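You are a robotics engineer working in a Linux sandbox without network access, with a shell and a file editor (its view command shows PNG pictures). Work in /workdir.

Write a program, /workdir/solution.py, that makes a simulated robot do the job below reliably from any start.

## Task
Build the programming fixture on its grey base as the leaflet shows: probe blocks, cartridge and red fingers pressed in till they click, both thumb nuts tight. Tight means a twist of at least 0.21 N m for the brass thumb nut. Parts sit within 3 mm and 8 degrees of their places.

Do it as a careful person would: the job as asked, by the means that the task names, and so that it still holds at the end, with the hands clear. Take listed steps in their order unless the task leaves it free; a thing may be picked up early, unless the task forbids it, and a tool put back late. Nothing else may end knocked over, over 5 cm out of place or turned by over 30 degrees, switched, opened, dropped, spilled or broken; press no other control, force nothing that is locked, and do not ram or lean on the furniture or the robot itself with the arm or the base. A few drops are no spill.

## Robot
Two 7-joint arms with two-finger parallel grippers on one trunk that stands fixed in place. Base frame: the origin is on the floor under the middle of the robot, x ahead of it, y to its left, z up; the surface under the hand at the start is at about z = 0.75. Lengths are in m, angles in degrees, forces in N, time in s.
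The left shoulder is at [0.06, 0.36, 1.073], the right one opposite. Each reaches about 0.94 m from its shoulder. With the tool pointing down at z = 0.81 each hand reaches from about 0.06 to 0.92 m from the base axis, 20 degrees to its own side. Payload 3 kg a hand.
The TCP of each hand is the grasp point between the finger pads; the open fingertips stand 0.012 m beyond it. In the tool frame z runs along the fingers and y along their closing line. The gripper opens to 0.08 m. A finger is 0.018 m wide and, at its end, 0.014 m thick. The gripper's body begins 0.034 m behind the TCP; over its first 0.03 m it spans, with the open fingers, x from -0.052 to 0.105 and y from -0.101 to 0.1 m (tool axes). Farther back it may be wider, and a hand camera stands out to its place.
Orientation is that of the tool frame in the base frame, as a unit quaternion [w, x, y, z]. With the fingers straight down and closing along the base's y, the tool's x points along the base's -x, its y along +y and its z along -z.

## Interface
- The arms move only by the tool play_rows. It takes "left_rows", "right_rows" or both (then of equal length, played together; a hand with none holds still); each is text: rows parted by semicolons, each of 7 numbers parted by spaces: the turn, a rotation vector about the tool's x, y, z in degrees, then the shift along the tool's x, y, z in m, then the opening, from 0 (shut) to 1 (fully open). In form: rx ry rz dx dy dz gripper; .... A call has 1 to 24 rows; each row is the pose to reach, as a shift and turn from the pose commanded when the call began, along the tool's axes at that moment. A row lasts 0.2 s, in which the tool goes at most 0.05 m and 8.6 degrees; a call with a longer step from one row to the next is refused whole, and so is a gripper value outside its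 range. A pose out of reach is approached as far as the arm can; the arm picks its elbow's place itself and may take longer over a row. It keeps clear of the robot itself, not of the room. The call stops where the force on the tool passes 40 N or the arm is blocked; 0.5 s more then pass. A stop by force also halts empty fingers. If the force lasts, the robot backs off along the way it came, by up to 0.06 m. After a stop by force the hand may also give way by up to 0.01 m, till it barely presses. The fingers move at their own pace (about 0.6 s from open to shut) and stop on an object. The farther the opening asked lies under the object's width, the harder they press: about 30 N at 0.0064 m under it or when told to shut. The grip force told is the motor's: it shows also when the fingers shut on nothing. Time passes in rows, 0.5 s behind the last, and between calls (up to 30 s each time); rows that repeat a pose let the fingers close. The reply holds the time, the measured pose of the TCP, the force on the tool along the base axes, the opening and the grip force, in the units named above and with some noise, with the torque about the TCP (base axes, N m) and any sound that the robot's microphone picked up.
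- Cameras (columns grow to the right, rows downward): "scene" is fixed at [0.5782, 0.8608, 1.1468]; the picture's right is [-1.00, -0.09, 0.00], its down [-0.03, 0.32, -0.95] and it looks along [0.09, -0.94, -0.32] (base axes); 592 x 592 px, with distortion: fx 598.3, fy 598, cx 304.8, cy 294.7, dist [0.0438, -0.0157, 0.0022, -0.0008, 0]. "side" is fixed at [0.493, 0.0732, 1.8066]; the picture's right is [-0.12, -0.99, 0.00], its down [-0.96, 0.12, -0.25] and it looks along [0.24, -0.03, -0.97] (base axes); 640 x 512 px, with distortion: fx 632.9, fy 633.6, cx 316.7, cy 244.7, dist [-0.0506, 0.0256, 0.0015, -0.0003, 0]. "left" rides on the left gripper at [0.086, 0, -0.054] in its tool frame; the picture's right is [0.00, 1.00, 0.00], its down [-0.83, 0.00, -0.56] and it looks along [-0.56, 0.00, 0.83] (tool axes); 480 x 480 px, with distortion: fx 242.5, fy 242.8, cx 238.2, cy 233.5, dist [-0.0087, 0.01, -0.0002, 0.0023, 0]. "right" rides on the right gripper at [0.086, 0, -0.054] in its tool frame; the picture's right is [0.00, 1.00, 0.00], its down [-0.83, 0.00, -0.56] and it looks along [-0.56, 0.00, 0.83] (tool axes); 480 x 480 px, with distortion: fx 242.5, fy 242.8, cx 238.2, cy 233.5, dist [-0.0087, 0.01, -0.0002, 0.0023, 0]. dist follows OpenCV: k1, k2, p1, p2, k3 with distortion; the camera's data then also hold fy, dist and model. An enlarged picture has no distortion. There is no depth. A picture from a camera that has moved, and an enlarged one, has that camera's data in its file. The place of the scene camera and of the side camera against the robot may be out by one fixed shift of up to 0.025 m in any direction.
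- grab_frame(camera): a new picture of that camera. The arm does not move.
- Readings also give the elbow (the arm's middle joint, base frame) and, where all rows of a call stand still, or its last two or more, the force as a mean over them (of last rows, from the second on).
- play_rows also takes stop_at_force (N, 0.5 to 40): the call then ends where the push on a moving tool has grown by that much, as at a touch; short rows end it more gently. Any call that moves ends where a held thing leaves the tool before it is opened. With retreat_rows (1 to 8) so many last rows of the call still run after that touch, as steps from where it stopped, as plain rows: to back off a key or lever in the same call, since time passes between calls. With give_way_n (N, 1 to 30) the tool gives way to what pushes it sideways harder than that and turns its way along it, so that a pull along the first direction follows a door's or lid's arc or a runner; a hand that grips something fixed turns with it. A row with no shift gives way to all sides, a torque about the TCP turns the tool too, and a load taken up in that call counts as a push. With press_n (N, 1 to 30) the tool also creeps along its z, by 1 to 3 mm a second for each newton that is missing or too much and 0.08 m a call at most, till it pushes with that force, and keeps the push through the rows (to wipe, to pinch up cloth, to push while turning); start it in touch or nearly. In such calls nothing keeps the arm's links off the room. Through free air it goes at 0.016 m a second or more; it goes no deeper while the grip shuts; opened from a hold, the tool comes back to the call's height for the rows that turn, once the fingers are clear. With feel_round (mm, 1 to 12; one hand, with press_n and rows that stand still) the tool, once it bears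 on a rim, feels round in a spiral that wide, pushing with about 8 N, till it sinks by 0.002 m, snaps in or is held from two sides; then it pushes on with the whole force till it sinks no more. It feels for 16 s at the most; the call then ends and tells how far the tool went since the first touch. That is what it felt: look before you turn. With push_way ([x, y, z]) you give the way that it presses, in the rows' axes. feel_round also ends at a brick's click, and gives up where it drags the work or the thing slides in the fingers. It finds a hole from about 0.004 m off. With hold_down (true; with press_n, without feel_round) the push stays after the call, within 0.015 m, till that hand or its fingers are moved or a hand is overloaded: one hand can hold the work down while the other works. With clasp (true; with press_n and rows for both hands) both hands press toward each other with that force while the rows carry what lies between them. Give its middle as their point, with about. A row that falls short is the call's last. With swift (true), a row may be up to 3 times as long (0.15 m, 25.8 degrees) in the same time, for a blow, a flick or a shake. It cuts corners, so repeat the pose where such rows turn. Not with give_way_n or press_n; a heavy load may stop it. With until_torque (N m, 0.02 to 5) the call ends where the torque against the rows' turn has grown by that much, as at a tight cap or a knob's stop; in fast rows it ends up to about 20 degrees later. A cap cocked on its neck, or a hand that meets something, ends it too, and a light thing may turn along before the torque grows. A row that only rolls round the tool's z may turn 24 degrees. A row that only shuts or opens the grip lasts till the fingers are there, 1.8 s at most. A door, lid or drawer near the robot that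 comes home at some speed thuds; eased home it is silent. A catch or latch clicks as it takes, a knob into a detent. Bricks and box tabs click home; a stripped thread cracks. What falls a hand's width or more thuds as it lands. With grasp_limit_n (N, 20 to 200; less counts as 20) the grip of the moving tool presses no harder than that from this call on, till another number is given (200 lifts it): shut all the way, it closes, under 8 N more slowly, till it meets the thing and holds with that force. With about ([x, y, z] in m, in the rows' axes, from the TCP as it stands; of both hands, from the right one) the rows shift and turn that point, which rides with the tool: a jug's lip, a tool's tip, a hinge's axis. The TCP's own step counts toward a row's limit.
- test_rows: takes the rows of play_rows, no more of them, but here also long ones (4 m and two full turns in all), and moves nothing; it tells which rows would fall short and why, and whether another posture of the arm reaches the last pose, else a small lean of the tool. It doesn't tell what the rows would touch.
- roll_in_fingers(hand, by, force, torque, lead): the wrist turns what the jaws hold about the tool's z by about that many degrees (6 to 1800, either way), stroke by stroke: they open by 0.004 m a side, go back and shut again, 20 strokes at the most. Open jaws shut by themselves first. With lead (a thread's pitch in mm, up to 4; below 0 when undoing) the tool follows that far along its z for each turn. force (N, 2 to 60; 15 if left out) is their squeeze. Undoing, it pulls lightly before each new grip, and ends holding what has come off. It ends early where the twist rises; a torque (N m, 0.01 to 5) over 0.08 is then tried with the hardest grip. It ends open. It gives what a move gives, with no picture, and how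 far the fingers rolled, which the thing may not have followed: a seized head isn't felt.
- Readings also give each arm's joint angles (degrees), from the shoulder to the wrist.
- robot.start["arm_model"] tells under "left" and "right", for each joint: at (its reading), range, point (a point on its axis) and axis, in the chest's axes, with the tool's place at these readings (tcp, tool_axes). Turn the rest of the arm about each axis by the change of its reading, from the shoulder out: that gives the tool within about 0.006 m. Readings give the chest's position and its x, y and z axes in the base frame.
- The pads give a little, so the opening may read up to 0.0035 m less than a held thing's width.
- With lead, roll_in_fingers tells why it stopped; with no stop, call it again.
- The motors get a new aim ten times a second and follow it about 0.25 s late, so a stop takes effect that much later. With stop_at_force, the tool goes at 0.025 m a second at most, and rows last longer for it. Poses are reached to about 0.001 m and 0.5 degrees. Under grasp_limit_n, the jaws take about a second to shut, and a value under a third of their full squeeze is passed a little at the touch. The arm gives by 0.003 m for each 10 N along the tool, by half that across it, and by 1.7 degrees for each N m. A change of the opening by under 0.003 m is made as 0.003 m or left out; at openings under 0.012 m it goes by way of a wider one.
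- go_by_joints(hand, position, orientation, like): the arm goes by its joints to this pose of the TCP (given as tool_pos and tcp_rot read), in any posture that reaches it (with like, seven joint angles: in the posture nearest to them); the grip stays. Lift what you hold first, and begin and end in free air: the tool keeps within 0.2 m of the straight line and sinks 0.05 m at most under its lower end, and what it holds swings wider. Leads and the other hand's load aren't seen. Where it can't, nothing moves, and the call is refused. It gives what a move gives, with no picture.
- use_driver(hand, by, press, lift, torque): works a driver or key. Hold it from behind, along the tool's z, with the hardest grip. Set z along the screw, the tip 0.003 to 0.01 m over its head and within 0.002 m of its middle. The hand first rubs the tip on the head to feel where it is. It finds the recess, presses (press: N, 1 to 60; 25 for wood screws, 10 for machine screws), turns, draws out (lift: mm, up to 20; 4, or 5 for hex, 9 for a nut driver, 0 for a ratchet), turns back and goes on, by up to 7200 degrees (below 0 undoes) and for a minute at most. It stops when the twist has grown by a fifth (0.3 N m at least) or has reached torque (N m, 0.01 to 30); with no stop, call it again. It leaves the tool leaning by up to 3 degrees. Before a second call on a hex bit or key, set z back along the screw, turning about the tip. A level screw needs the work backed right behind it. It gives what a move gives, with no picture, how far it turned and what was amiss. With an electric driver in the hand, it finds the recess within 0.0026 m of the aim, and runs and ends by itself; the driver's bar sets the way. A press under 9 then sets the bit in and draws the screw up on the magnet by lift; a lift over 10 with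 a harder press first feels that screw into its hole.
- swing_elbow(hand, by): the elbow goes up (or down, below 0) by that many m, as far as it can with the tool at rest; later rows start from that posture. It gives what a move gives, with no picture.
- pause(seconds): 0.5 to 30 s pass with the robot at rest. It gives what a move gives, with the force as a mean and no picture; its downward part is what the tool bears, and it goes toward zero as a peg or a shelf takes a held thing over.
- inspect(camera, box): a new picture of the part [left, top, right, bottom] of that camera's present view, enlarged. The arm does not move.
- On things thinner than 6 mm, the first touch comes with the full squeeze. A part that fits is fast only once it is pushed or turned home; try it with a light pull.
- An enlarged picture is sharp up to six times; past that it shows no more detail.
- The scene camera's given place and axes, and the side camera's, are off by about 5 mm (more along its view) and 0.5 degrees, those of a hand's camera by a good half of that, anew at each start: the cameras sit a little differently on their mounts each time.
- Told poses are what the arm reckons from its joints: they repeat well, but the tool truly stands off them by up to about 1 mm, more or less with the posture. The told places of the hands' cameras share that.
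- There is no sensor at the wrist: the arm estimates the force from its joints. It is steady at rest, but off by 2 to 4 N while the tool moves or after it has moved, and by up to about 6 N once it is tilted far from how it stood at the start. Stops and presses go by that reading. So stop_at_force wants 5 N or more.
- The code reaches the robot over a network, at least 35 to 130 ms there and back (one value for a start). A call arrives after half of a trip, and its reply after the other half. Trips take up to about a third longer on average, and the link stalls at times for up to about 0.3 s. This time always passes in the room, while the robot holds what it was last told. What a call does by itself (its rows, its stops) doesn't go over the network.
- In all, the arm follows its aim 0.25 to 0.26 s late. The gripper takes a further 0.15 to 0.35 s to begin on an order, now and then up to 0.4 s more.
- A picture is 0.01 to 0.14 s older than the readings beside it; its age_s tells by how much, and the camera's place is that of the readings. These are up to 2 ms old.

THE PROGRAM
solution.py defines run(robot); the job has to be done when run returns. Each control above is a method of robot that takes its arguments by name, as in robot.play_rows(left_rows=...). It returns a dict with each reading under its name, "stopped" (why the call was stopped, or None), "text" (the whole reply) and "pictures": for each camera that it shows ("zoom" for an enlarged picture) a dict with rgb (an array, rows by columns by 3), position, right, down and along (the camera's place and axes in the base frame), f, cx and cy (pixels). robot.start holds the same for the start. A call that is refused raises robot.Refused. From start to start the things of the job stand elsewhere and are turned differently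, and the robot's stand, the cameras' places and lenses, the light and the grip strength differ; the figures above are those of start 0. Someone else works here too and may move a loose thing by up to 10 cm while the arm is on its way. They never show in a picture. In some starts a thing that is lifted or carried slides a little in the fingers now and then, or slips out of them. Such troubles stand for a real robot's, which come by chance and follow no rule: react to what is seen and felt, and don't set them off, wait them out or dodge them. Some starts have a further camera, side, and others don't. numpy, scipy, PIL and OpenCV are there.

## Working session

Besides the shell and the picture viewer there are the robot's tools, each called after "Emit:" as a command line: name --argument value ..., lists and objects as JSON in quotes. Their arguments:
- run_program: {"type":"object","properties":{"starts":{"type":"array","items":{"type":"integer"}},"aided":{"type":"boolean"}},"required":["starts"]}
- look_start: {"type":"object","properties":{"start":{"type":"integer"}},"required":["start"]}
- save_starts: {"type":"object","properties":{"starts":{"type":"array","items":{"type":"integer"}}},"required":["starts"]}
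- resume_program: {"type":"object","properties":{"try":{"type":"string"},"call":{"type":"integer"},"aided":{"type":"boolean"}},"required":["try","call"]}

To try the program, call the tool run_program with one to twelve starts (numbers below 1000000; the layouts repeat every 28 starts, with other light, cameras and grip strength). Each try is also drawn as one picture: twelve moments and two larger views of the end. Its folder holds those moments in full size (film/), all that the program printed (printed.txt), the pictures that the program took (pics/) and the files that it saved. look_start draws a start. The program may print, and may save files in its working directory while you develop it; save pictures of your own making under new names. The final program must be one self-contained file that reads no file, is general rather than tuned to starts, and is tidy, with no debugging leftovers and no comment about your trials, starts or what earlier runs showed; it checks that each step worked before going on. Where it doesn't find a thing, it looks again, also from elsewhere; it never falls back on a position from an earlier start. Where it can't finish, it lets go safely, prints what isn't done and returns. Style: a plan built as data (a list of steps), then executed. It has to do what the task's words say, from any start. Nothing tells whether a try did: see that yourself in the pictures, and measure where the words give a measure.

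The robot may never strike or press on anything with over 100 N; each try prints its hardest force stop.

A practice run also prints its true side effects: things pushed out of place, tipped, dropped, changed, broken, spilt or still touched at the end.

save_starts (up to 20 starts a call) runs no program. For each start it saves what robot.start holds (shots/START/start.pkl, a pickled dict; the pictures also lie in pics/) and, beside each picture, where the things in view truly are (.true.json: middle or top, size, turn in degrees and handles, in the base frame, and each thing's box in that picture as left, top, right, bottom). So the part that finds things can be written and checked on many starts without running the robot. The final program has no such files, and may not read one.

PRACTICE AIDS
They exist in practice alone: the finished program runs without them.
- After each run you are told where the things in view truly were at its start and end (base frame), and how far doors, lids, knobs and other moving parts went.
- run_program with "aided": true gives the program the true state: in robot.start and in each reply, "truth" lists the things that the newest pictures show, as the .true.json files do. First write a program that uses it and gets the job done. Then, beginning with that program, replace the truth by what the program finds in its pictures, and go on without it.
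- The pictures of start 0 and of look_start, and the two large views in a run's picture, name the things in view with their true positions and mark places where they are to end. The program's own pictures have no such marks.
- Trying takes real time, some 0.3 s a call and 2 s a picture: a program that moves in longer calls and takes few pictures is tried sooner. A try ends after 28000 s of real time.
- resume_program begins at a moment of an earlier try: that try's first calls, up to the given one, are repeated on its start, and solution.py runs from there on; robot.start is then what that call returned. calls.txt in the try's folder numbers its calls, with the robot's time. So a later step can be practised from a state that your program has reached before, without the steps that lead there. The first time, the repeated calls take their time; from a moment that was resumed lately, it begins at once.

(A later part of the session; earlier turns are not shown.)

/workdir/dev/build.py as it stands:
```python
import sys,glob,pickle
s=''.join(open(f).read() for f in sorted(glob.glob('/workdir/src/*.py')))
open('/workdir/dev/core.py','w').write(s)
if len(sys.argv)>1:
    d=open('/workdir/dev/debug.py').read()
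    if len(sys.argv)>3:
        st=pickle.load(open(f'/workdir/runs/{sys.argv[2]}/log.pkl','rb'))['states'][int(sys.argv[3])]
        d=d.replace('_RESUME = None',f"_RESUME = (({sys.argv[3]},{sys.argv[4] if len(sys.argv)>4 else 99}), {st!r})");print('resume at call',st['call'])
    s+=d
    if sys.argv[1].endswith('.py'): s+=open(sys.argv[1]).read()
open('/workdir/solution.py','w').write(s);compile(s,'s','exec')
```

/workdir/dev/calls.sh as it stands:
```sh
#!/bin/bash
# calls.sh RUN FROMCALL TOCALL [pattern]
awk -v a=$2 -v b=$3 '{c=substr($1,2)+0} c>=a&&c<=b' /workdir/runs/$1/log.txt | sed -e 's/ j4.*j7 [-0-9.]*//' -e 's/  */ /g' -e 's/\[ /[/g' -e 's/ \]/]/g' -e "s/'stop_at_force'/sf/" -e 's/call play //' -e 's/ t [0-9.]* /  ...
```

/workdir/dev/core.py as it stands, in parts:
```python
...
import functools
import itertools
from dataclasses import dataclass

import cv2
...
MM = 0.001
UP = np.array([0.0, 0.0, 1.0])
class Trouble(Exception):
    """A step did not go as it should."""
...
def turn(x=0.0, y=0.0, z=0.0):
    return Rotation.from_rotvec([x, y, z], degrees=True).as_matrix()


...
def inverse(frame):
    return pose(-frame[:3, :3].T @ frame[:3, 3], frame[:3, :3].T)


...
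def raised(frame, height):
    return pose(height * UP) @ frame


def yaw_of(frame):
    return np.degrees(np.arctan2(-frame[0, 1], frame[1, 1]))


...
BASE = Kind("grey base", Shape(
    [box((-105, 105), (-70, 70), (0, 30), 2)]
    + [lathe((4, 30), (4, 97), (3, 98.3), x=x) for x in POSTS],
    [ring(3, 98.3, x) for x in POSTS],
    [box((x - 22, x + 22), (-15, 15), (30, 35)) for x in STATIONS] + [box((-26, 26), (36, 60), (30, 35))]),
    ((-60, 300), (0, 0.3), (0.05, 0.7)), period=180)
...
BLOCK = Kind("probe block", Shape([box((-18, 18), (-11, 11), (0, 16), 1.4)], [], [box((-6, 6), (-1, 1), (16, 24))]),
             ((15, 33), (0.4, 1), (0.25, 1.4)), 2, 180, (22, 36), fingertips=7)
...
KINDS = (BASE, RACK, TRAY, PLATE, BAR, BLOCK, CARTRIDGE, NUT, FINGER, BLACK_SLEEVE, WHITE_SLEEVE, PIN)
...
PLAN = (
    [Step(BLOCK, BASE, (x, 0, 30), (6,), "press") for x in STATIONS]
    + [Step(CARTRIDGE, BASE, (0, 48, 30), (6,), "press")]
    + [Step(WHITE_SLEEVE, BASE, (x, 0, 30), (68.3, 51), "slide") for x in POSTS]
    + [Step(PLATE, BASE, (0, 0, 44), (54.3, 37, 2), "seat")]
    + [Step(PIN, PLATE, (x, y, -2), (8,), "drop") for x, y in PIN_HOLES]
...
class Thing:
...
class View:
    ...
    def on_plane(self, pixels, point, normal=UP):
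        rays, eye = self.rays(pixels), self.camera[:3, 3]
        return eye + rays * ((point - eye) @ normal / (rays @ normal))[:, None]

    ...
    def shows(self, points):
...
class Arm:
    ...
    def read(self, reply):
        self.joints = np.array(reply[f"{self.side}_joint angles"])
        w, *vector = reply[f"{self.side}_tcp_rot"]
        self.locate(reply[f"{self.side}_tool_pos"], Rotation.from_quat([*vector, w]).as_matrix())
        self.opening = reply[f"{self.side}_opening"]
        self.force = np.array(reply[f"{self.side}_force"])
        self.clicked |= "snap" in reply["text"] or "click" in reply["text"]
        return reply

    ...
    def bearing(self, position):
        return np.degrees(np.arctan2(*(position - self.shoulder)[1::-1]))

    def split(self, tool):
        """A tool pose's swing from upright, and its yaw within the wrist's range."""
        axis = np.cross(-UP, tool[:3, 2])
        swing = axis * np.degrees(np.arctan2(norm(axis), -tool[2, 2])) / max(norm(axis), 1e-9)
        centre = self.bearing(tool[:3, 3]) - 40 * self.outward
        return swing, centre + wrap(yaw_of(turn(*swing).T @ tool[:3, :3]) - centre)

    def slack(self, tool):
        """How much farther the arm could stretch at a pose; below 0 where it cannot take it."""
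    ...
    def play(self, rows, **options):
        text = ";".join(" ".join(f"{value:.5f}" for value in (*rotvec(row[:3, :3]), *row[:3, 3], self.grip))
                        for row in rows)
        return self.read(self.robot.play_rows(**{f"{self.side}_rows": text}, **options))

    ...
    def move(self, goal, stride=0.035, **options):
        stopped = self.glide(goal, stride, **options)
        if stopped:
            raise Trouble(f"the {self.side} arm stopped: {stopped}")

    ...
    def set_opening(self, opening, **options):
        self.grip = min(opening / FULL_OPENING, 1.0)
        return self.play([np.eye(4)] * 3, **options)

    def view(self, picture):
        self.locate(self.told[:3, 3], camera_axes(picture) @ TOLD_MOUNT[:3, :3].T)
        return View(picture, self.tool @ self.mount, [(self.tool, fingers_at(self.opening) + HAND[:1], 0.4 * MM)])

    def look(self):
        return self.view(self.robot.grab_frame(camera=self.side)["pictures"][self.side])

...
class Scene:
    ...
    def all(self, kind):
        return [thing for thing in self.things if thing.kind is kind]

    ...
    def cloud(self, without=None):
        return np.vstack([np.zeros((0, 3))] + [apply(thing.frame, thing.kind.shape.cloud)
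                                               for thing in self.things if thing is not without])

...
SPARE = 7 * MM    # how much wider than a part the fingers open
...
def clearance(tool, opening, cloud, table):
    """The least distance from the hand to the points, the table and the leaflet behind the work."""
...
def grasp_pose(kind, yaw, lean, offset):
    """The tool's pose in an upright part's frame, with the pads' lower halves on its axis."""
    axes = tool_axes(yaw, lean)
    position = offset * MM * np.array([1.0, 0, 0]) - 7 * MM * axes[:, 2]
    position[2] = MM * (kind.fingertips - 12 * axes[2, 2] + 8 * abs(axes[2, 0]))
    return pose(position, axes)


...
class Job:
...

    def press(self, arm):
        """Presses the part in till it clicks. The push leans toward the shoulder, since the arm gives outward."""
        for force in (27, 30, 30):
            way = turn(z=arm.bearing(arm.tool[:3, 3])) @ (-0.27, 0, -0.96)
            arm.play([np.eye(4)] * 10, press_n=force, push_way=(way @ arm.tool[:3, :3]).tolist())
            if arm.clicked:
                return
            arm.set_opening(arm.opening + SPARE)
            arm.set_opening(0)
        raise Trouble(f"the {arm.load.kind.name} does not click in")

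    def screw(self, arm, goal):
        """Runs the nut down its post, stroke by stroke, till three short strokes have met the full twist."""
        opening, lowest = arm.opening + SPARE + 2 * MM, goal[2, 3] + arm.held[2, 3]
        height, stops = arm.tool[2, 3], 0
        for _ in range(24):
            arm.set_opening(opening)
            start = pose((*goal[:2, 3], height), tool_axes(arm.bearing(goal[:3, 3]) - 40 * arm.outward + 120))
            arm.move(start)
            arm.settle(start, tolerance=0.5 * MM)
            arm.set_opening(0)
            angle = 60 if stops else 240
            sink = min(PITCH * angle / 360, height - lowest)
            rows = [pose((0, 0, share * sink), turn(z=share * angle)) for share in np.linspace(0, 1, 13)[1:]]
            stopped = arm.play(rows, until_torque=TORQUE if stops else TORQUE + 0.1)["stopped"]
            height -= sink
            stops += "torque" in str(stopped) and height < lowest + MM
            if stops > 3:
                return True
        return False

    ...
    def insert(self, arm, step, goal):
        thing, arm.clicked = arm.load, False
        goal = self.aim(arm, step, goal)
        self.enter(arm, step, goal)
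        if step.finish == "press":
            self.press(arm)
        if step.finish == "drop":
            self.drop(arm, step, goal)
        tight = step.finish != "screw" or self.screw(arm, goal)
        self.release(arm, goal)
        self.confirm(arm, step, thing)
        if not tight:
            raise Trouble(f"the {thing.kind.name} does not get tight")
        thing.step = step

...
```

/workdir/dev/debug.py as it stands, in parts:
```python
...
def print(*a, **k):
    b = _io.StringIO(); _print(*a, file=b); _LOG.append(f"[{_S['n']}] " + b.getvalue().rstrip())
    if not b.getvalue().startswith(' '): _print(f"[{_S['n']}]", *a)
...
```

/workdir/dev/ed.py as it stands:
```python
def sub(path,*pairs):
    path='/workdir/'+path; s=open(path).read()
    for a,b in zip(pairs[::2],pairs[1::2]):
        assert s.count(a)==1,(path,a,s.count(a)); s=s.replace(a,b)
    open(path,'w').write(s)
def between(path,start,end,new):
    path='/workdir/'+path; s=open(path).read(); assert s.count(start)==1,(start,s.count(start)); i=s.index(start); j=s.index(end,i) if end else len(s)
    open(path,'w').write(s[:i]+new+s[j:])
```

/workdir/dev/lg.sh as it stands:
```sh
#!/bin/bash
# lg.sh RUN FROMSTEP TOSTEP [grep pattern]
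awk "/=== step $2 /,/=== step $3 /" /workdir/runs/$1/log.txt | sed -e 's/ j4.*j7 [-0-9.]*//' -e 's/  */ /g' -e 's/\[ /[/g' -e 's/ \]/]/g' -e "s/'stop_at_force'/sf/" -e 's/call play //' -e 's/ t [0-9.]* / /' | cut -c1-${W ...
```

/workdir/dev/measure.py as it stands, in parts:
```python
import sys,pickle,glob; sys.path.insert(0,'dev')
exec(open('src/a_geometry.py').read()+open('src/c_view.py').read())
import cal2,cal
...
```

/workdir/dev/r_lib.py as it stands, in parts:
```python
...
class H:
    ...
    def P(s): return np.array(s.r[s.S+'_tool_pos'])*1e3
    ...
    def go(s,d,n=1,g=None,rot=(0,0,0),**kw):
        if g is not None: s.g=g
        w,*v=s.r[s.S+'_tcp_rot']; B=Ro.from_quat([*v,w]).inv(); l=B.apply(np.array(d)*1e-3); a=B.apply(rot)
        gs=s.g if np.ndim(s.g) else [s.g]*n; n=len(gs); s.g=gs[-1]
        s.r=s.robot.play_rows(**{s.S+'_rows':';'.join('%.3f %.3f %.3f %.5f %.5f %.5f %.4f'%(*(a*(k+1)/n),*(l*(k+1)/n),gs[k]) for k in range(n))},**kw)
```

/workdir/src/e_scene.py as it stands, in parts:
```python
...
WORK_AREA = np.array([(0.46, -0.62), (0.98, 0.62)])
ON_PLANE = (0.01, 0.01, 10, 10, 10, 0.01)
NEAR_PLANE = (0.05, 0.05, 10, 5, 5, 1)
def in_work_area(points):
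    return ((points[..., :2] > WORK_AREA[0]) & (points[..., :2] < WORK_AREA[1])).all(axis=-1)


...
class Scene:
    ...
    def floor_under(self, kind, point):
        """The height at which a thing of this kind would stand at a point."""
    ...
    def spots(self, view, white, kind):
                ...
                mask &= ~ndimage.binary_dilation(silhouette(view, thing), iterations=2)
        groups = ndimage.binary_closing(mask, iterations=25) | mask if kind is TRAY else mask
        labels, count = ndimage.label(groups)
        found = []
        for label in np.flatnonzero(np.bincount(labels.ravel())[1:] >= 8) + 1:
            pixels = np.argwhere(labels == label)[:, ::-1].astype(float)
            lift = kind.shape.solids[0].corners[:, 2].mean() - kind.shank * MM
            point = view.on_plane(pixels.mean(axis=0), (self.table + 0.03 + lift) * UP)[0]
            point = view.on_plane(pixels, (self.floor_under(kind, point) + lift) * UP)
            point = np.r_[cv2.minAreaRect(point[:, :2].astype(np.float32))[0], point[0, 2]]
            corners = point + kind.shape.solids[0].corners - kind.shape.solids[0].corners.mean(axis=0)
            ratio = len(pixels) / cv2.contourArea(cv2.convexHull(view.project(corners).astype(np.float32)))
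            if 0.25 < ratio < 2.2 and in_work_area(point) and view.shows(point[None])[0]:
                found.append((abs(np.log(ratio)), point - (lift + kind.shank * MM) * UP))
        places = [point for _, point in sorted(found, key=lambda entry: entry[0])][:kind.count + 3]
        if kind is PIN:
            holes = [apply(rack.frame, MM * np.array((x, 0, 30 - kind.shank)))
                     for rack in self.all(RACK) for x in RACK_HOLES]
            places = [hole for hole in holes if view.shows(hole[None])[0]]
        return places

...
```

View /workdir/runs/024_start12/film.png

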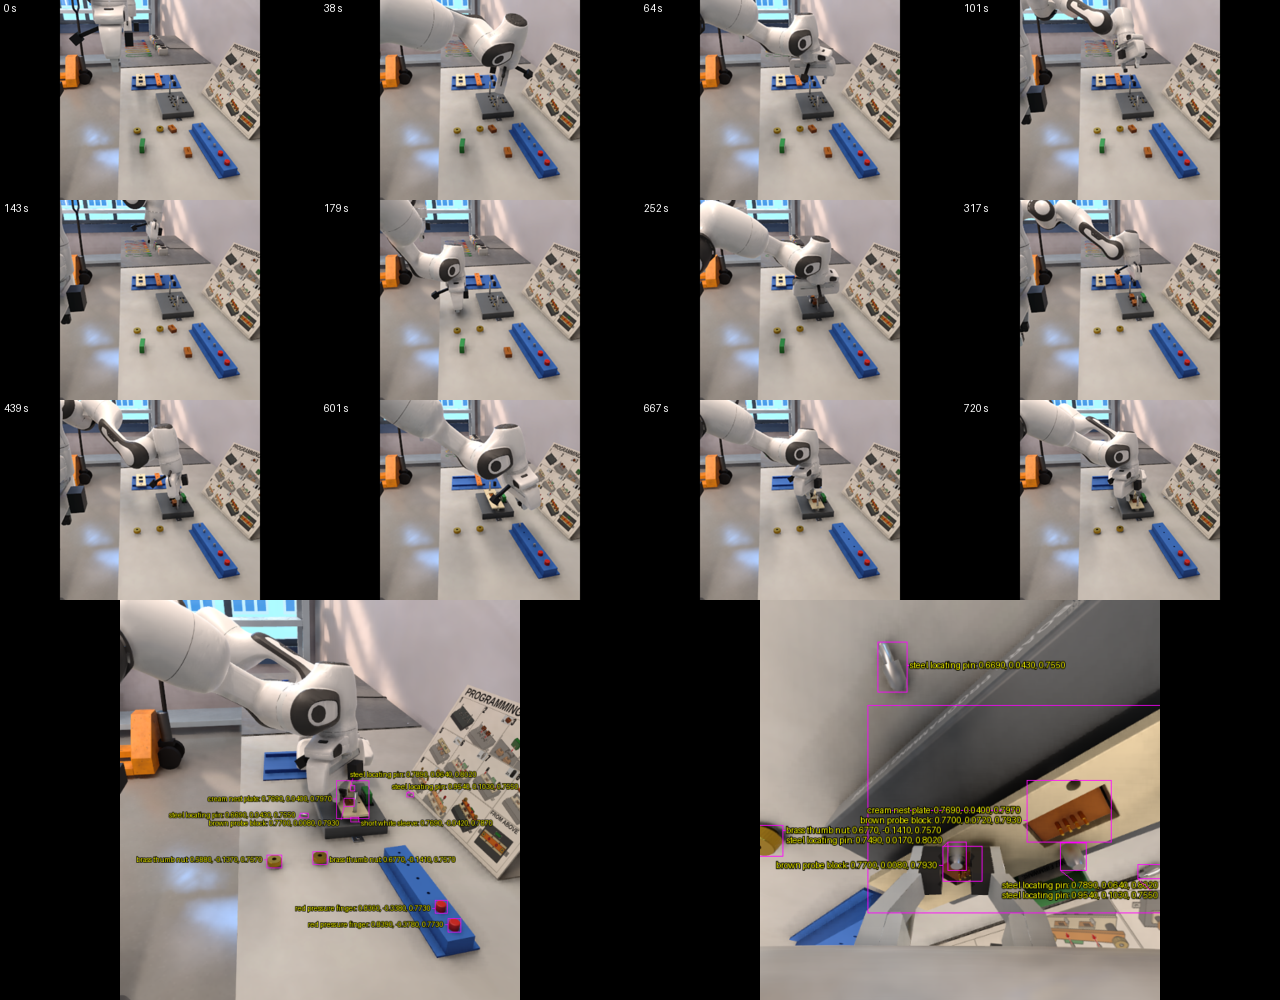

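```bash
cd /workdir; for r in runs/017_start{1,2,8} runs/019_start{10,12,13,15,17}; do echo $r $(awk '/=== step/{s=$4} /heard/{match($0,/heard: [a-z, ]*/); printf "%s%s:%s ", s,$1, substr($0,RSTART+7,RLENGTH-7)}' $r/log.txt); done; grep -l thud runs/01[789]*/log.txt
```

```text
runs/017_start1 0[187]:snap 0[189]:pop 1[220]:snap 1[222]:pop 2[287]:snap
runs/017_start2 0[153]:snap 0[155]:pop 1[188]:snap 1[190]:pop 2[234]:snap 15[879]:snap 16[915]:snap
runs/017_start8 0[184]:snap 0[186]:pop 1[221]:snap 1[223]:pop 2[292]:snap 15[1073]:snap 16[1116]:snap
runs/019_start10 0[147]:snap 0[149]:pop 1[184]:snap 1[186]:pop 2[217]:snap
runs/019_start12 0[182]:snap 0[184]:pop 1[220]:snap 1[222]:pop 2[254]:snap 4[331]:thud
runs/019_start13 0[163]:snap 0[165]:pop 1[201]:snap 1[203]:pop 2[266]:snap 15[994]:snap 16[1036]:snap
runs/019_start15 0[150]:snap 0[152]:pop 1[186]:snap 2[246]:snap 15[1021]:snap 16[1061]:snap
runs/019_start17 0[147]:snap 0[149]:pop 1[185]:snap 1[187]:pop 2[256]:snap
runs/019_start12/log.txt
```

```bash
cd /workdir; dev/calls.sh 019_start15 147 154; dev/calls.sh 019_start15 185 190; dev/lg.sh 019_start15 0 3 route;  dev/calls.sh 019_start15 245 248; for r in runs/019_start1{3,4,6,8,9}; do echo $r $(awk '/=== step/{s=$4} /heard/{match($0,/heard: [a-z, ]*/); printf "%s%s:%s ", s,$1, substr($0,RSTART+7,RLENGTH-7)}' $r/log.txt); done
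```

```text
[147] l 1 {sf: 12} [769.9 71.6 807.1] F [-0.2, 1.7, -0.6] o 0.0211 44.1
[148] l 7 {sf: 7} [769.9 72. 800.7] F [-0.1, -0.5, 0.8] o 0.0211 43.8
[149] fit#31 check_load probe block 1 q=0.97 [769.58 72.68 789.21] tilt 0.2 d [0. 0. -0.] [-0. 0. -0.] true-err [-0.43 0.68 0.21] tilt 0
[149] fit#32 check_load probe block 1 q=0.98 [769.66 73.13 789.47] tilt 0.5 d [0.45 0.07 -0.26] [0.06 0.37 0.01] true-err [-0.35 1.1 0.47] tilt 0
[149] height 1.5 of 0.2 nudge [0. 0. 0.] off [-0.2 0.33]
[150] l 10 {'press_n': 27, 'push_way': [0.1, -0.25, 0.96]} [770.2 71.7 799.4] F [4.2, -2.0, 26.6] o 0.0211 43.7 ['heard: snap']
[151] l 3 [770.2 71.7 799.4] F [0.5, -0.9, 1.1] o 0.0281 0.0
[152] l 5 [766.3 73.7 826.9] F [-0.3, 0.7, -0.6] o 0.0281 0.0 ['heard: pop']
[154] fit#33 confirm probe block 1 q=0.99 [769.52 70.39 787.81] tilt 0.0 d [-0.02 -0.33 0.05] [-0. 0.01 -0.08] true-err [-0.48 -1.61 -1.19] tilt 0
[154] confirm 0.99 2.01
[154] === step 1 probe block clock 180.3 real 121
[154] route [678.53 -218.23 757.76] right cost 5.2 width 0.022 lean 4 -> 90 slack 11 at [0.49 -0. 19.53]
[185] fit#45 check_load probe block 1 q=0.91 [769.96 8.54 789.14] tilt 0.4 d [-0. 0. 0.] [0. 0. -0.] true-err [-0.06 0.55 0.14] tilt 0
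[185] fit#46 check_load probe block 1 q=0.91 [769.91 8.63 789.61] tilt 1.8 d [-0.12 0.05 -0.46] [0.06 1.55 -0.03] true-err [-0.11 0.75 0.61] tilt 0
[185] height 1.4 of 0.2 nudge [0. 0. 0.] off [0.25 0.14]
[186] r 10 {'press_n': 27, 'push_way': [0.19, 0.24, 0.95]} [769.9 7.1 798.6] F [-0.6, 0.0, 28.1] o 0.0211 44.7 ['heard: snap']
[187] r 3 [770. 7.1 798.7] F [-1.8, -1.4, 1.3] o 0.0281 0.1
[188] r 5 [765.5 4. 823.8] F [-0.9, -1.3, 0.3] o 0.0281 0.1
[190] fit#47 confirm probe block 1 q=0.97 [769.08 8.85 787.75] tilt 0.0 d [-0.11 -0.09 -0.01] [-0. 0. -0.05] true-err [-0.92 0.85 -0.25] tilt 0
[190] confirm 0.97 0.86
[190] === step 2 cartridge clock 221.8 real 150
[190] route [628.34 -279.15 764.76] right cost 0.4 width 0.044 lean 0 -> -0 slack 129 at [-0. -0. 29.]
[190] route [628.34 -279.15 764.76] left cost 1.1 width 0.044 lean 12 -> -0 slack 20 at [-0. -1.46 30.4]
[120] route [660.47 -66.3 757.76] left cost 4.3 width 0.022 lean 0 yaw -80 -> -90 slack 38 at [-0. 0. 19.]
[154] route [678.53 -218.23 757.76] right cost 5.2 width 0.022 lean 4 yaw 54 -> 90 slack 11 at [0.49 -0. 19.53]
[190] route [628.34 -279.15 764.76] right cost 0.4 width 0.044 lean 0 yaw -37 -> -0 slack 129 at [-0. -0. 29.]
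[190] route [628.34 -279.15 764.76] left cost 1.1 width 0.044 lean 12 yaw -37 -> -0 slack 20 at [-0. -1.46 30.4]
[219] route [599.78 40.48 764.76] left cost 1.1 width 0.044 lean 12 yaw -0 -> -0 slack 20 at [-0. -1.46 30.4]
[245] fit#70 check_load cartridge 1 q=0.89 [818.54 40.29 795.68] tilt 0.1 d [-0. -0. -0.] [0. -0. -0.]
[245] fit#71 check_load cartridge 1 q=0.99 [817.82 40.3 795.94] tilt 0.5 d [0.65 0. -0.4] [-0.03 0.34 0.02]
[245] height 0.9 of 0.2 nudge [0. 0. 0.] off [0.73 -0.04]
[246] l 10 {'press_n': 27, 'push_way': [0.44, 0.1, 0.89]} [816.8 40.1 810.4] F [10.4, -3.7, 24.8] o 0.0429 44.3 ['heard: snap']
[247] l 3 [816.9 40. 810.5] F [1.0, 0.2, 0.6] o 0.05 0.1
[248] l 5 [812.1 42.4 835.5] F [0.3, 0.1, 0.3] o 0.05 0.1
runs/019_start13 0[163]:snap 0[165]:pop 1[201]:snap 1[203]:pop 2[266]:snap 15[994]:snap 16[1036]:snap
runs/019_start14 0[186]:snap 0[188]:pop 1[224]:snap 1[226]:pop 2[288]:snap
runs/019_start16 0[153]:snap 0[155]:pop 1[186]:snap 2[258]:snap 15[987]:snap 16[1030]:snap
runs/019_start18 0[148]:snap 0[150]:pop 1[178]:snap 1[180]:pop 2[237]:snap
runs/019_start19 0[153]:snap 0[155]:pop 1[188]:snap 2[246]:snap
```

```bash
cd /workdir
cat dev/r_lib.py - > solution.py <<'EOF'
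def run(robot):
    h=H(robot,'left')
    def show(tag):
        t=robot.grab_frame(camera='left')['truth']; t=t['things'] if isinstance(t,dict) else t
        print(tag,h.P.round(1),h.r['left_force'],[l[:300] for l in h.r['text'].split('\n') if not l.startswith(('left_','right_','chest','clock'))],[(x['centre'],x['tilt'],x['foot_top_z']) for x in t if 'block' in x['name'] and x['centre'][1]>0])
    show('start')
    h.go((0,0,0),10,press_n=27,push_way=[0.1,-0.25,0.96]); show('press')
    h.r=robot.pause(seconds=0.5); show('pause')
    h.go((0,0,0),3,0.45); show('open')
    h.go((0,0,0.5),1,stop_at_force=5); show('up.5')
    h.go((0,0,2),1); show('up2')
    h.go((0,0,10),2); show('up10')
    h.go((0,0,10),2); show('up10')
EOF
```

```text
(no output)
```

Emit:
resume_program --try "019_start15" --call 149 --aided true

```text
start 15: the program ran to its end; ended at 184 s after 16 calls; force stops 0; side effects: none; picture: runs/028_start15/film.png
truly, at the start (base frame, m): cream nest plate middle [0.639, 0.336, 0.769], turned -87.0 degrees; orange pressure bar middle [0.744, 0.342, 0.77], turned -87.0 degrees; short white sleeve middle [0.829, 0.424, 0.761], turned -87.0 degrees; long black sleeve middle [0.832, 0.372, 0.766], turned -87.0 degrees; short white sleeve middle [0.835, 0.321, 0.761], turned -87.0 degrees; long black sleeve middle [0.838, 0.269, 0.766], turned -87.0 degrees; steel locating pin middle [0.885, -0.185, 0.782], turned -115.0 degrees; steel locating pin middle [0.868, -0.222, 0.782], turned -115.0 degrees; steel locating pin middle [0.851, -0.258, 0.782], turned -115.0 degrees; steel locating pin middle [0.833, -0.294, 0.782], turned -115.0 degrees; brown probe block middle [0.66, -0.067, 0.762], turned -80.0 degrees; red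 pressure finger middle [0.816, -0.33, 0.773], turned -115.0 degrees; brass thumb nut middle [0.687, -0.166, 0.757], turned -88.0 degrees; brown probe block middle [0.678, -0.219, 0.762], turned -125.0 degrees; red pressure finger middle [0.799, -0.366, 0.773], turned -115.0 degrees; brass thumb nut middle [0.623, -0.22, 0.757], turned -84.0 degrees
truly, at the end (base frame, m): cream nest plate middle [0.639, 0.336, 0.769], turned -87.0 degrees; orange pressure bar middle [0.744, 0.342, 0.77], turned -87.0 degrees; short white sleeve middle [0.829, 0.424, 0.761], turned -87.0 degrees; long black sleeve middle [0.832, 0.372, 0.766], turned -87.0 degrees; short white sleeve middle [0.835, 0.321, 0.761], turned -87.0 degrees; long black sleeve middle [0.838, 0.269, 0.766], turned -87.0 degrees; steel locating pin middle [0.885, -0.185, 0.782], turned -115.0 degrees; steel locating pin middle [0.868, -0.222, 0.782], turned -115.0 degrees; steel locating pin middle [0.851, -0.258, 0.782], turned -115.0 degrees; steel locating pin middle [0.833, -0.294, 0.782], turned -115.0 degrees; brown probe block middle [0.77, 0.072, 0.792], turned -91.0 degrees; red pressure finger middle [0.816, -0.33, 0.773], turned -115.0 degrees; brass thumb nut middle [0.687, -0.166, 0.757], turned -88.0 degrees; brown probe block middle [0.678, -0.219, 0.762], turned -125.0 degrees; red pressure finger middle [0.799, -0.366, 0.773], turned -115.0 degrees; brass thumb nut middle [0.623, -0.22, 0.757], turned -84.0 degrees
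start [770.1  72.1 800.6] [0.1, -0.5, 0.8] [] [([0.77, 0.072, 0.793], 0, [0.781, 0.805])]
press [770.   71.8 799.4] [1.6, -2.1, 28.4] ["left joints allow a turn about the tool's z of: [160.0, -190.0]", 'heard: snap'] [([0.77, 0.072, 0.792], 0, [0.78, 0.804])]
pause [770.   71.8 799.4] [1.4, -2.3, 27.9] [] [([0.77, 0.072, 0.792], 0, [0.78, 0.804])]
open [770.1  71.8 799.4] [0.2, -1.6, 0.4] ["left joints allow a turn about the tool's z of: [160.0, -190.0]"] [([0.77, 0.072, 0.792], 0, [0.78, 0.804])]
up.5 [768.7  72.  792.4] [0.0, 0.0, 1.2] ["left joints allow a turn about the tool's z of: [160.0, -190.0]", "stopped in row 1 (left hand): the force on the tool changed by as much as was asked; the commanded pose now lies on the row's line, as far along as the tool got"] [([0.77, 0.072, 0.792], 0, [0.78, 0.804])]
up2 [769.1  72.1 792.4] [1.4, -2.0, 3.9] ["left joints allow a turn about the tool's z of: [160.0, -190.0]"] [([0.77, 0.072, 0.792], 0, [0.78, 0.804])]
up10 [766.6  72.6 792.3] [0.2, -0.4, 0.3] ["left joints allow a turn about the tool's z of: [160.0, -190.0]"] [([0.77, 0.072, 0.792], 0, [0.78, 0.804])]
up10 [766.   73.3 799.4] [1.0, -0.4, -1.5] ["left joints allow a turn about the tool's z of: [160.0, -190.0]"] [([0.77, 0.072, 0.792], 0, [0.78, 0.804])]
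```

```bash
cd /workdir; python3 - <<'EOF'
s=open('solution.py').read()
i=s.index("    h.r=robot.pause(seconds=0.5); show('pause')")
s=s[:i]+"""    h.go((0,0,0),8,press_n=5,push_way=[0.1,-0.25,0.96]); show('ease')
    h.go((0,0,0),3,0.45); show('open')
    h.go((0,0,2),1); show('up2')
    h.go((0,0,10),2); show('up10')
"""
open('solution.py','w').write(s.replace("'chest',","'chest','left j',"))
EOF
```

```text
(no output)
```

Emit:
resume_program --try "019_start15" --call 149 --aided true

```text
start 15: the program ran to its end; ended at 183 s after 12 calls; force stops 0; side effects: none; picture: runs/029_start15/film.png
truly, at the start (base frame, m): cream nest plate middle [0.639, 0.336, 0.769], turned -87.0 degrees; orange pressure bar middle [0.744, 0.342, 0.77], turned -87.0 degrees; short white sleeve middle [0.829, 0.424, 0.761], turned -87.0 degrees; long black sleeve middle [0.832, 0.372, 0.766], turned -87.0 degrees; short white sleeve middle [0.835, 0.321, 0.761], turned -87.0 degrees; long black sleeve middle [0.838, 0.269, 0.766], turned -87.0 degrees; steel locating pin middle [0.885, -0.185, 0.782], turned -115.0 degrees; steel locating pin middle [0.868, -0.222, 0.782], turned -115.0 degrees; steel locating pin middle [0.851, -0.258, 0.782], turned -115.0 degrees; steel locating pin middle [0.833, -0.294, 0.782], turned -115.0 degrees; brown probe block middle [0.66, -0.067, 0.762], turned -80.0 degrees; red pressure finger middle [0.816, -0.33, 0.773], turned -115.0 degrees; brass thumb nut middle [0.687, -0.166, 0.757], turned -88.0 degrees; brown probe block middle [0.678, -0.219, 0.762], turned -125.0 degrees; red pressure finger middle [0.799, -0.366, 0.773], turned -115.0 degrees; brass thumb nut middle [0.623, -0.22, 0.757],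 turned -84.0 degrees
truly, at the end (base frame, m): cream nest plate middle [0.639, 0.336, 0.769], turned -87.0 degrees; orange pressure bar middle [0.744, 0.342, 0.77], turned -87.0 degrees; short white sleeve middle [0.829, 0.424, 0.761], turned -87.0 degrees; long black sleeve middle [0.832, 0.372, 0.766], turned -87.0 degrees; short white sleeve middle [0.835, 0.321, 0.761], turned -87.0 degrees; long black sleeve middle [0.838, 0.269, 0.766], turned -87.0 degrees; steel locating pin middle [0.885, -0.185, 0.782], turned -115.0 degrees; steel locating pin middle [0.868, -0.222, 0.782], turned -115.0 degrees; steel locating pin middle [0.851, -0.258, 0.782], turned -115.0 degrees; steel locating pin middle [0.833, -0.294, 0.782], turned -115.0 degrees; brown probe block middle [0.77, 0.072, 0.792], turned -91.0 degrees; red pressure finger middle [0.816, -0.33, 0.773], turned -115.0 degrees; brass thumb nut middle [0.687, -0.166, 0.757], turned -88.0 degrees; brown probe block middle [0.678, -0.219, 0.762], turned -125.0 degrees; red pressure finger middle [0.799, -0.366, 0.773], turned -115.0 degrees; brass thumb nut middle [0.623, -0.22, 0.757], turned -84.0 degrees
start [770.1  72.  800.7] [0.1, -0.5, 0.8] [] [([0.77, 0.072, 0.793], 0, [0.781, 0.805])]
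press [770.   71.8 799.5] [1.3, -2.1, 28.2] ['heard: snap'] [([0.77, 0.072, 0.792], 0, [0.78, 0.804])]
ease [770.1  71.8 799.5] [-0.7, -1.4, 5.7] [] [([0.77, 0.072, 0.792], 0, [0.78, 0.804])]
open [770.1  71.8 799.4] [0.0, -0.7, -0.5] [] [([0.77, 0.072, 0.792], 0, [0.78, 0.804])]
up2 [769.   72.3 797.2] [0.7, 0.4, 0.4] [] [([0.77, 0.072, 0.792], 0, [0.78, 0.804])]
up10 [769.2  72.3 807.4] [0.2, -0.9, -1.9] [] [([0.77, 0.072, 0.792], 0, [0.78, 0.804])]
```

```bash
cd /workdir; cat > /tmp/e2.py <<'EOF'
import sys; sys.path.insert(0,'/workdir/dev')
from ed import *
between('src/g_job.py', "    def press(self", "    def screw(self", '''    def press(self, arm):
        """Presses the part in till it clicks, and eases off. The push leans inward, since the arm gives outward."""
        for force in (27, 30, 30):
            way = turn(z=arm.bearing(arm.tool[:3, 3])) @ (-0.27, 0, -0.96)
            for push in (force, 5):
                arm.play([np.eye(4)] * 10, press_n=push, push_way=(way @ arm.tool[:3, :3]).tolist())
            if arm.clicked:
                return
            arm.set_opening(arm.opening + SPARE)
            arm.set_opening(0)
        raise Trouble(f"the {arm.load.kind.name} does not click in")

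''')
sub('src/d_arm.py','''        self.clicked |= "snap" in reply["text"] or "click" in reply["text"]
''','''        for sound in re.findall(r"\\b(snap|click|pop)\\b", reply["text"]):
            self.clicked = sound != "pop"
''')
sub('src/a_geometry.py','import itertools\n','import itertools\nimport re\n')
sub('src/g_job.py','''        if not tight:
''','''        if step.finish == "press" and not arm.clicked:
            raise Trouble(f"the {thing.kind.name} has popped out again")
        if not tight:
''')
EOF
python3 /tmp/e2.py; python3 dev/build.py debug
cat > dev/off.py <<'EOF'
"""offline Job from a saved state: job=load(run, step)"""
import sys,pickle; sys.path.insert(0,'/workdir/dev')
import core; from core import *
np.set_printoptions(precision=2,suppress=True,linewidth=170)
def load(run,step):
    st=pickle.load(open(f'/workdir/runs/{run}/log.pkl','rb'))['states'][step]
    class Rb: start=pickle.load(open(f"/workdir/shots/{int(run.split('start')[1])%28}/start.pkl",'rb'))
    Rb.start['arm_model']=st['model']; job=Job(Rb); job.scene.table=st['table']
    job.scene.things=[Thing(KINDS[a],np.array(b),None if c is None else PLAN[c]) for a,b,c in st['things']]
    return job
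EOF
python3 - <<'EOF'
import sys; sys.path.insert(0,'/workdir/dev')
from off import *
print([ (s,tuple(np.round(np.array(pickle.load(open(f'shots/{s}/start.pkl','rb'))['chest position'])*1e3).astype(int).tolist())) for s in range(28)])
job=load('019_start11',1); sc=job.scene; print(sc.all(BASE)[0].frame[:3,3]*1e3,[t.kind.name for t in sc.things].__len__(), job.robot.start['arm_model']['left']['range'])
seat=job.seat(PLAN[1]); th=[t for t in sc.all(BLOCK) if not t.step][0]; cl=sc.cloud(th); print(th.middle,yaw_of(th.frame))
for a in job.arms.values():
  for yaw in (0,180):
    print(a.side,yaw,[(l,round(a.slack(seat@grasp_pose(BLOCK,yaw,l,0))*1e3),round(clearance(seat@grasp_pose(BLOCK,yaw,l,0),.029,cl,sc.table)*1e3,1)) for l in range(-12,17,4)])
EOF
```

```text
[(0, (0, 0, 1073)), (1, (0, 0, 1073)), (2, (0, 0, 1073)), (3, (0, 0, 1073)), (4, (0, 0, 1073)), (5, (0, 0, 1073)), (6, (0, 0, 1073)), (7, (0, 0, 1073)), (8, (0, 0, 1073)), (9, (0, 0, 1073)), (10, (0, 0, 1073)), (11, (0, 0, 1073)), (12, (0, 0, 1073)), (13, (0, 0, 1073)), (14, (0, 0, 1073)), (15, (0, 0, 1073)), (16, (0, 0, 1073)), (17, (0, 0, 1073)), (18, (0, 0, 1073)), (19, (0, 0, 1073)), (20, (0, 0, 1073)), (21, (0, 0, 1073)), (22, (0, 0, 1073)), (23, (0, 0, 1073)), (24, (0, 0, 1073)), (25, (0, 0, 1073)), (26, (0, 0, 1073)), (27, (0, 0, 1073))]
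[769.32  41.44 750.05] 20 [[-164.0, 164.0], [-99.0, 99.0], [-164.0, 164.0], [6.0, 174.0], [-164.0, 164.0], [-33.0, 179.0], [-209.0, 119.0]]
[ 0.96 -0.08  0.76] -107.84085463514899
right 0 [(-12, -1000, np.float64(-12.8)), (-8, -1000, np.float64(-11.5)), (-4, -1000, np.float64(-8.3)), (0, -1000, np.float64(-5.3)), (4, -1000, np.float64(-1.5)), (8, -1000, np.float64(-5.0)), (12, -1000, np.float64(-9.9)), (16, -1000, np.float64(-12.4))]
right 180 [(-12, -17, np.float64(27.2)), (-8, -9, np.float64(25.0)), (-4, -2, np.float64(23.2)), (0, 4, np.float64(21.8)), (4, 11, np.float64(19.3)), (8, 17, np.float64(14.9)), (12, 22, np.float64(10.5)), (16, 28, np.float64(5.9))]
left 0 [(-12, -8, np.float64(-12.8)), (-8, 0, np.float64(-11.5)), (-4, 7, np.float64(-8.3)), (0, 13, np.float64(-5.3)), (4, 19, np.float64(-1.5)), (8, 25, np.float64(-5.0)), (12, 30, np.float64(-9.9)), (16, 35, np.float64(-12.4))]
left 180 [(-12, -1000, np.float64(27.2)), (-8, -1000, np.float64(25.0)), (-4, -1000, np.float64(23.2)), (0, -1000, np.float64(21.8)), (4, -1000, np.float64(19.3)), (8, -1000, np.float64(14.9)), (12, -1000, np.float64(10.5)), (16, -1000, np.float64(5.9))]
```

```bash
cd /workdir; cat > /tmp/e3.py <<'EOF'
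import sys; sys.path.insert(0,'/workdir/dev')
from ed import *
sub('src/e_scene.py',
'''            point = view.on_plane(pixels, (self.floor_under(kind, point) + lift) * UP)
''','''            floor = self.floor_under(kind, point)
            point = view.on_plane(pixels, (floor + lift) * UP)
''',
'''            if 0.25 < ratio < 2.2 and in_work_area(point) and view.shows(point[None])[0]:
''','''            printed = kind.widths and floor == self.table and point[0] > LEAFLET_X
            if 0.25 < ratio < 2.2 and in_work_area(point) and not printed and view.shows(point[None])[0]:
''',
"ON_PLANE = (","LEAFLET_X = 0.88    # what seems to lie on the table beyond this is printed on the leaflet\nON_PLANE = (")
EOF
python3 /tmp/e3.py; cat > dev/x_drops.py <<'EOF'

def _pins(arm):
    arm.look(); t = _S['truth']; t = t['things'] if isinstance(t, dict) else t
    p = [x for x in t if 'pin' in x['name'] and x['centre'][1] > -0.1]
    return ','.join(str(round(x['yaw'])) for x in p) + ''.join(f"T{x['tilt']}" for x in t if 'nest' in x['name'] and x['tilt']), any(x['tilt'] > 15 for x in p)
_drop0 = Job.drop
def _drop(self, arm, step, goal):
    _drop0(self, arm, step, goal); home = goal @ inverse(arm.held); out = []; last = None
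    for k in range(15 if step is PLAN[9] else 1):
        if k: arm.move(home, MM); arm.set_opening(0); arm.move(raised(arm.tool, 3 * MM), MM)
        arm.set_opening(0.0146); p, bad = _pins(arm); out.append('.' if p == last else p); last = p
        if bad: break
    if bad or k:
        print('step', PLAN.index(step), 'cycles', k + 1, 'bad', bad, *out); raise SystemExit
Job.drop = _drop
_run0 = run
def run(robot):
    try: _run0(robot)
    except SystemExit: pass
EOF
python3 dev/build.py dev/x_drops.py
```

```text
(no output)
```

Emit:
run_program --starts '[11,20,22,23]' --aided true

```text
start 11: the program ran to its end; ended at 611 s after 551 calls; force stops 0; side effects: none; picture: runs/030_start11/film.png
truly, at the start (base frame, m): cream nest plate middle [0.673, 0.399, 0.769], turned -105.0 degrees; orange pressure bar middle [0.774, 0.372, 0.77], turned -105.0 degrees; short white sleeve middle [0.882, 0.423, 0.761], turned -105.0 degrees; long black sleeve middle [0.868, 0.373, 0.766], turned -105.0 degrees; short white sleeve middle [0.854, 0.323, 0.761], turned -105.0 degrees; long black sleeve middle [0.841, 0.273, 0.766], turned -105.0 degrees; steel locating pin middle [0.795, -0.207, 0.782], turned -90.0 degrees; steel locating pin middle [0.795, -0.247, 0.782], turned -90.0 degrees; steel locating pin middle [0.795, -0.287, 0.782], turned -90.0 degrees; steel locating pin middle [0.795, -0.327, 0.782], turned -90.0 degrees; brown probe block middle [0.713, -0.118, 0.762], turned -88.0 degrees; red pressure finger middle [0.795, -0.367, 0.773], turned -90.0 degrees; brass thumb nut middle [0.623, -0.167, 0.757], turned -82.0 degrees; brown probe block middle [0.675, -0.27, 0.762], turned -73.0 degrees; red pressure finger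 middle [0.795, -0.407, 0.773], turned -90.0 degrees; brass thumb nut middle [0.562, -0.165, 0.757], turned -121.0 degrees
truly, at the end (base frame, m): cream nest plate middle [0.77, 0.041, 0.797], turned -90.0 degrees; orange pressure bar middle [0.774, 0.372, 0.77], turned -105.0 degrees; short white sleeve middle [0.77, -0.043, 0.787], turned -139.0 degrees; long black sleeve middle [0.868, 0.373, 0.766], turned -105.0 degrees; short white sleeve middle [0.77, 0.122, 0.787], turned -137.0 degrees; long black sleeve middle [0.841, 0.273, 0.766], turned -105.0 degrees; steel locating pin middle [0.79, -0.001, 0.802], turned -134.0 degrees; steel locating pin middle [0.836, 0.1, 0.785], turned -68.0 degrees; steel locating pin middle [0.795, -0.287, 0.782], turned -90.0 degrees; steel locating pin middle [0.749, 0.082, 0.802], turned -75.0 degrees; brown probe block middle [0.77, 0.008, 0.792], turned -90.0 degrees; red pressure finger middle [0.795, -0.367, 0.773], turned -90.0 degrees; brass thumb nut middle [0.623, -0.167, 0.757], turned -82.0 degrees; brown probe block middle [0.77, 0.072, 0.792], turned -90.0 degrees; red pressure finger middle [0.795, -0.407, 0.773], turned -90.0 degrees; brass thumb nut middle [0.562, -0.165, 0.757], turned -121.0 degrees
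[551] step 8 cycles 1 bad True -134,-68,-75
real 434

start 20: the program ran to its end; ended at 278 s after 203 calls; force stops 0; side effects: none; picture: runs/030_start20/film.png
truly, at the start (base frame, m): cream nest plate middle [0.649, 0.386, 0.769], turned -89.0 degrees; orange pressure bar middle [0.754, 0.387, 0.77], turned -89.0 degrees; short white sleeve middle [0.843, 0.466, 0.761], turned -89.0 degrees; long black sleeve middle [0.843, 0.414, 0.766], turned -89.0 degrees; short white sleeve middle [0.844, 0.362, 0.761], turned -89.0 degrees; long black sleeve middle [0.844, 0.31, 0.766], turned -89.0 degrees; steel locating pin middle [0.886, -0.17, 0.782], turned -104.0 degrees; steel locating pin middle [0.877, -0.209, 0.782], turned -104.0 degrees; steel locating pin middle [0.867, -0.248, 0.782], turned -104.0 degrees; steel locating pin middle [0.857, -0.286, 0.782], turned -104.0 degrees; brown probe block middle [0.665, -0.096, 0.762], turned -75.0 degrees; red pressure finger middle [0.847, -0.325, 0.773], turned -104.0 degrees; brass thumb nut middle [0.566, -0.149, 0.757], turned -92.0 degrees; brown probe block middle [0.652, -0.172, 0.762], turned -76.0 degrees; red pressure finger middle [0.838, -0.364, 0.773], turned -104.0 degrees; brass thumb nut middle [0.574, -0.264, 0.757], turned -92.0 degrees
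truly, at the end (base frame, m): cream nest plate middle [0.649, 0.386, 0.769], turned -89.0 degrees; orange pressure bar middle [0.754, 0.387, 0.77], turned -89.0 degrees; short white sleeve middle [0.843, 0.466, 0.761], turned -89.0 degrees; long black sleeve middle [0.843, 0.414, 0.766], turned -89.0 degrees; short white sleeve middle [0.844, 0.362, 0.761], turned -89.0 degrees; long black sleeve middle [0.844, 0.31, 0.766], turned -89.0 degrees; steel locating pin middle [0.857, -0.286, 0.782], turned -104.0 degrees; brown probe block middle [0.78, 0.068, 0.795], turned 97.0 degrees; red pressure finger middle [0.847, -0.325, 0.773], turned -104.0 degrees; brass thumb nut middle [0.566, -0.149, 0.757], turned -92.0 degrees; brown probe block middle [0.714, -0.227, 0.762], turned -71.0 degrees; red pressure finger middle [0.838, -0.364, 0.773], turned -104.0 degrees; brass thumb nut middle [0.574, -0.264, 0.757], turned -92.0 degrees; green firmware cartridge middle [0.635, -0.271, 0.765], turned -76.0 degrees; blue plate rest middle [0.736, 0.387, 0.758], turned -89.0 degrees
[130] the probe block is no longer where it was
[151] the left arm stopped: stopped in row 6 (left hand): the held thing left the tool; the commanded pose is now the measured one
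[152] the probe block slipped out of the fingers
[161] the probe block is no longer where it was
[171] the probe block is no longer where it was
[181] the probe block is no longer where it was
[191] the probe block is no longer where it was
[201] the probe block is no longer where it was
[201] gave up
real 169

start 22: the program ran to its end; ended at 698 s after 585 calls; force stops 0; side effects: none; picture: runs/030_start22/film.png
truly, at the start (base frame, m): cream nest plate middle [0.593, 0.334, 0.769], turned -91.0 degrees; orange pressure bar middle [0.698, 0.331, 0.77], turned -91.0 degrees; short white sleeve middle [0.79, 0.407, 0.761], turned -91.0 degrees; long black sleeve middle [0.789, 0.355, 0.766], turned -91.0 degrees; short white sleeve middle [0.788, 0.303, 0.761], turned -91.0 degrees; long black sleeve middle [0.787, 0.251, 0.766], turned -91.0 degrees; steel locating pin middle [0.852, -0.153, 0.782], turned -89.0 degrees; steel locating pin middle [0.853, -0.193, 0.782], turned -89.0 degrees; steel locating pin middle [0.854, -0.233, 0.782], turned -89.0 degrees; steel locating pin middle [0.855, -0.273, 0.782], turned -89.0 degrees; brown probe block middle [0.762, -0.158, 0.762], turned -70.0 degrees; red pressure finger middle [0.856, -0.313, 0.773], turned -89.0 degrees; brass thumb nut middle [0.657, -0.129, 0.757], turned -84.0 degrees; brown probe block middle [0.758, -0.213, 0.762], turned -93.0 degrees; red pressure finger middle [0.857, -0.353, 0.773], turned -89.0 degrees; brass thumb nut middle [0.657, -0.265, 0.757], turned -77.0 degrees
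truly, at the end (base frame, m): cream nest plate middle [0.77, 0.04, 0.797], turned -90.0 degrees; orange pressure bar middle [0.698, 0.331, 0.77], turned -91.0 degrees; short white sleeve middle [0.769, 0.122, 0.787], turned -124.0 degrees; long black sleeve middle [0.789, 0.355, 0.766], turned -91.0 degrees; short white sleeve middle [0.77, -0.042, 0.787], turned -87.0 degrees; long black sleeve middle [0.787, 0.251, 0.766], turned -91.0 degrees; steel locating pin middle [0.75, 0.017, 0.802], turned -103.0 degrees; steel locating pin middle [0.828, -0.006, 0.785], turned 1.0 degrees; steel locating pin middle [0.79, 0.063, 0.802], turned -75.0 degrees; steel locating pin middle [0.798, 0.022, 0.804], turned -123.0 degrees; brown probe block middle [0.77, 0.008, 0.792], turned -90.0 degrees; red pressure finger middle [0.856, -0.313, 0.773], turned -89.0 degrees; brass thumb nut middle [0.657, -0.129, 0.757], turned -84.0 degrees; brown probe block middle [0.77, 0.072, 0.792], turned -90.0 degrees; red pressure finger middle [0.857, -0.353, 0.773], turned -89.0 degrees; brass thumb nut middle [0.657, -0.265, 0.757], turned -77.0 degrees
[155] the probe block is no longer where it was
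[585] step 9 cycles 1 bad True -103,1,-75,-123
real 473

start 23: the program ran to its end; ended at 617 s after 538 calls; force stops 0; side effects: none; picture: runs/030_start23/film.png
truly, at the start (base frame, m): cream nest plate middle [0.665, 0.364, 0.769], turned -116.0 degrees; orange pressure bar middle [0.759, 0.318, 0.77], turned -116.0 degrees; short white sleeve middle [0.874, 0.35, 0.761], turned -116.0 degrees; long black sleeve middle [0.852, 0.303, 0.766], turned -116.0 degrees; short white sleeve middle [0.829, 0.256, 0.761], turned -116.0 degrees; long black sleeve middle [0.807, 0.209, 0.766], turned -116.0 degrees; steel locating pin middle [0.81, -0.161, 0.782], turned -76.0 degrees; steel locating pin middle [0.819, -0.2, 0.782], turned -76.0 degrees; steel locating pin middle [0.828, -0.239, 0.782], turned -76.0 degrees; steel locating pin middle [0.838, -0.278, 0.782], turned -76.0 degrees; brown probe block middle [0.726, -0.123, 0.762], turned -71.0 degrees; red pressure finger middle [0.847, -0.316, 0.773], turned -76.0 degrees; brass thumb nut middle [0.656, -0.14, 0.757], turned -75.0 degrees; brown probe block middle [0.706, -0.25, 0.762], turned -72.0 degrees; red pressure finger middle [0.856, -0.355, 0.773], turned -76.0 degrees; brass thumb nut middle [0.584, -0.272, 0.757], turned -72.0 degrees
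truly, at the end (base frame, m): cream nest plate middle [0.77, 0.041, 0.797], turned -90.0 degrees; orange pressure bar middle [0.759, 0.318, 0.77], turned -116.0 degrees; short white sleeve middle [0.77, -0.042, 0.787], turned -141.0 degrees; long black sleeve middle [0.852, 0.303, 0.766], turned -116.0 degrees; short white sleeve middle [0.769, 0.122, 0.787], turned -130.0 degrees; long black sleeve middle [0.807, 0.209, 0.766], turned -116.0 degrees; steel locating pin middle [0.81, -0.161, 0.782], turned -76.0 degrees; steel locating pin middle [0.78, 0.005, 0.804], turned -103.0 degrees; steel locating pin middle [0.79, 0.064, 0.802], turned -75.0 degrees; steel locating pin middle [0.838, -0.277, 0.782], turned -76.0 degrees; brown probe block middle [0.77, 0.072, 0.792], turned -90.0 degrees; red pressure finger middle [0.847, -0.316, 0.773], turned -76.0 degrees; brass thumb nut middle [0.656, -0.14, 0.757], turned -75.0 degrees; brown probe block middle [0.77, 0.008, 0.792], turned -90.0 degrees; red pressure finger middle [0.856, -0.355, 0.773], turned -76.0 degrees; brass thumb nut middle [0.584, -0.272, 0.757], turned -72.0 degrees
[160] the probe block is no longer where it was
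[538] step 7 cycles 1 bad True -103,-75
real 432
```

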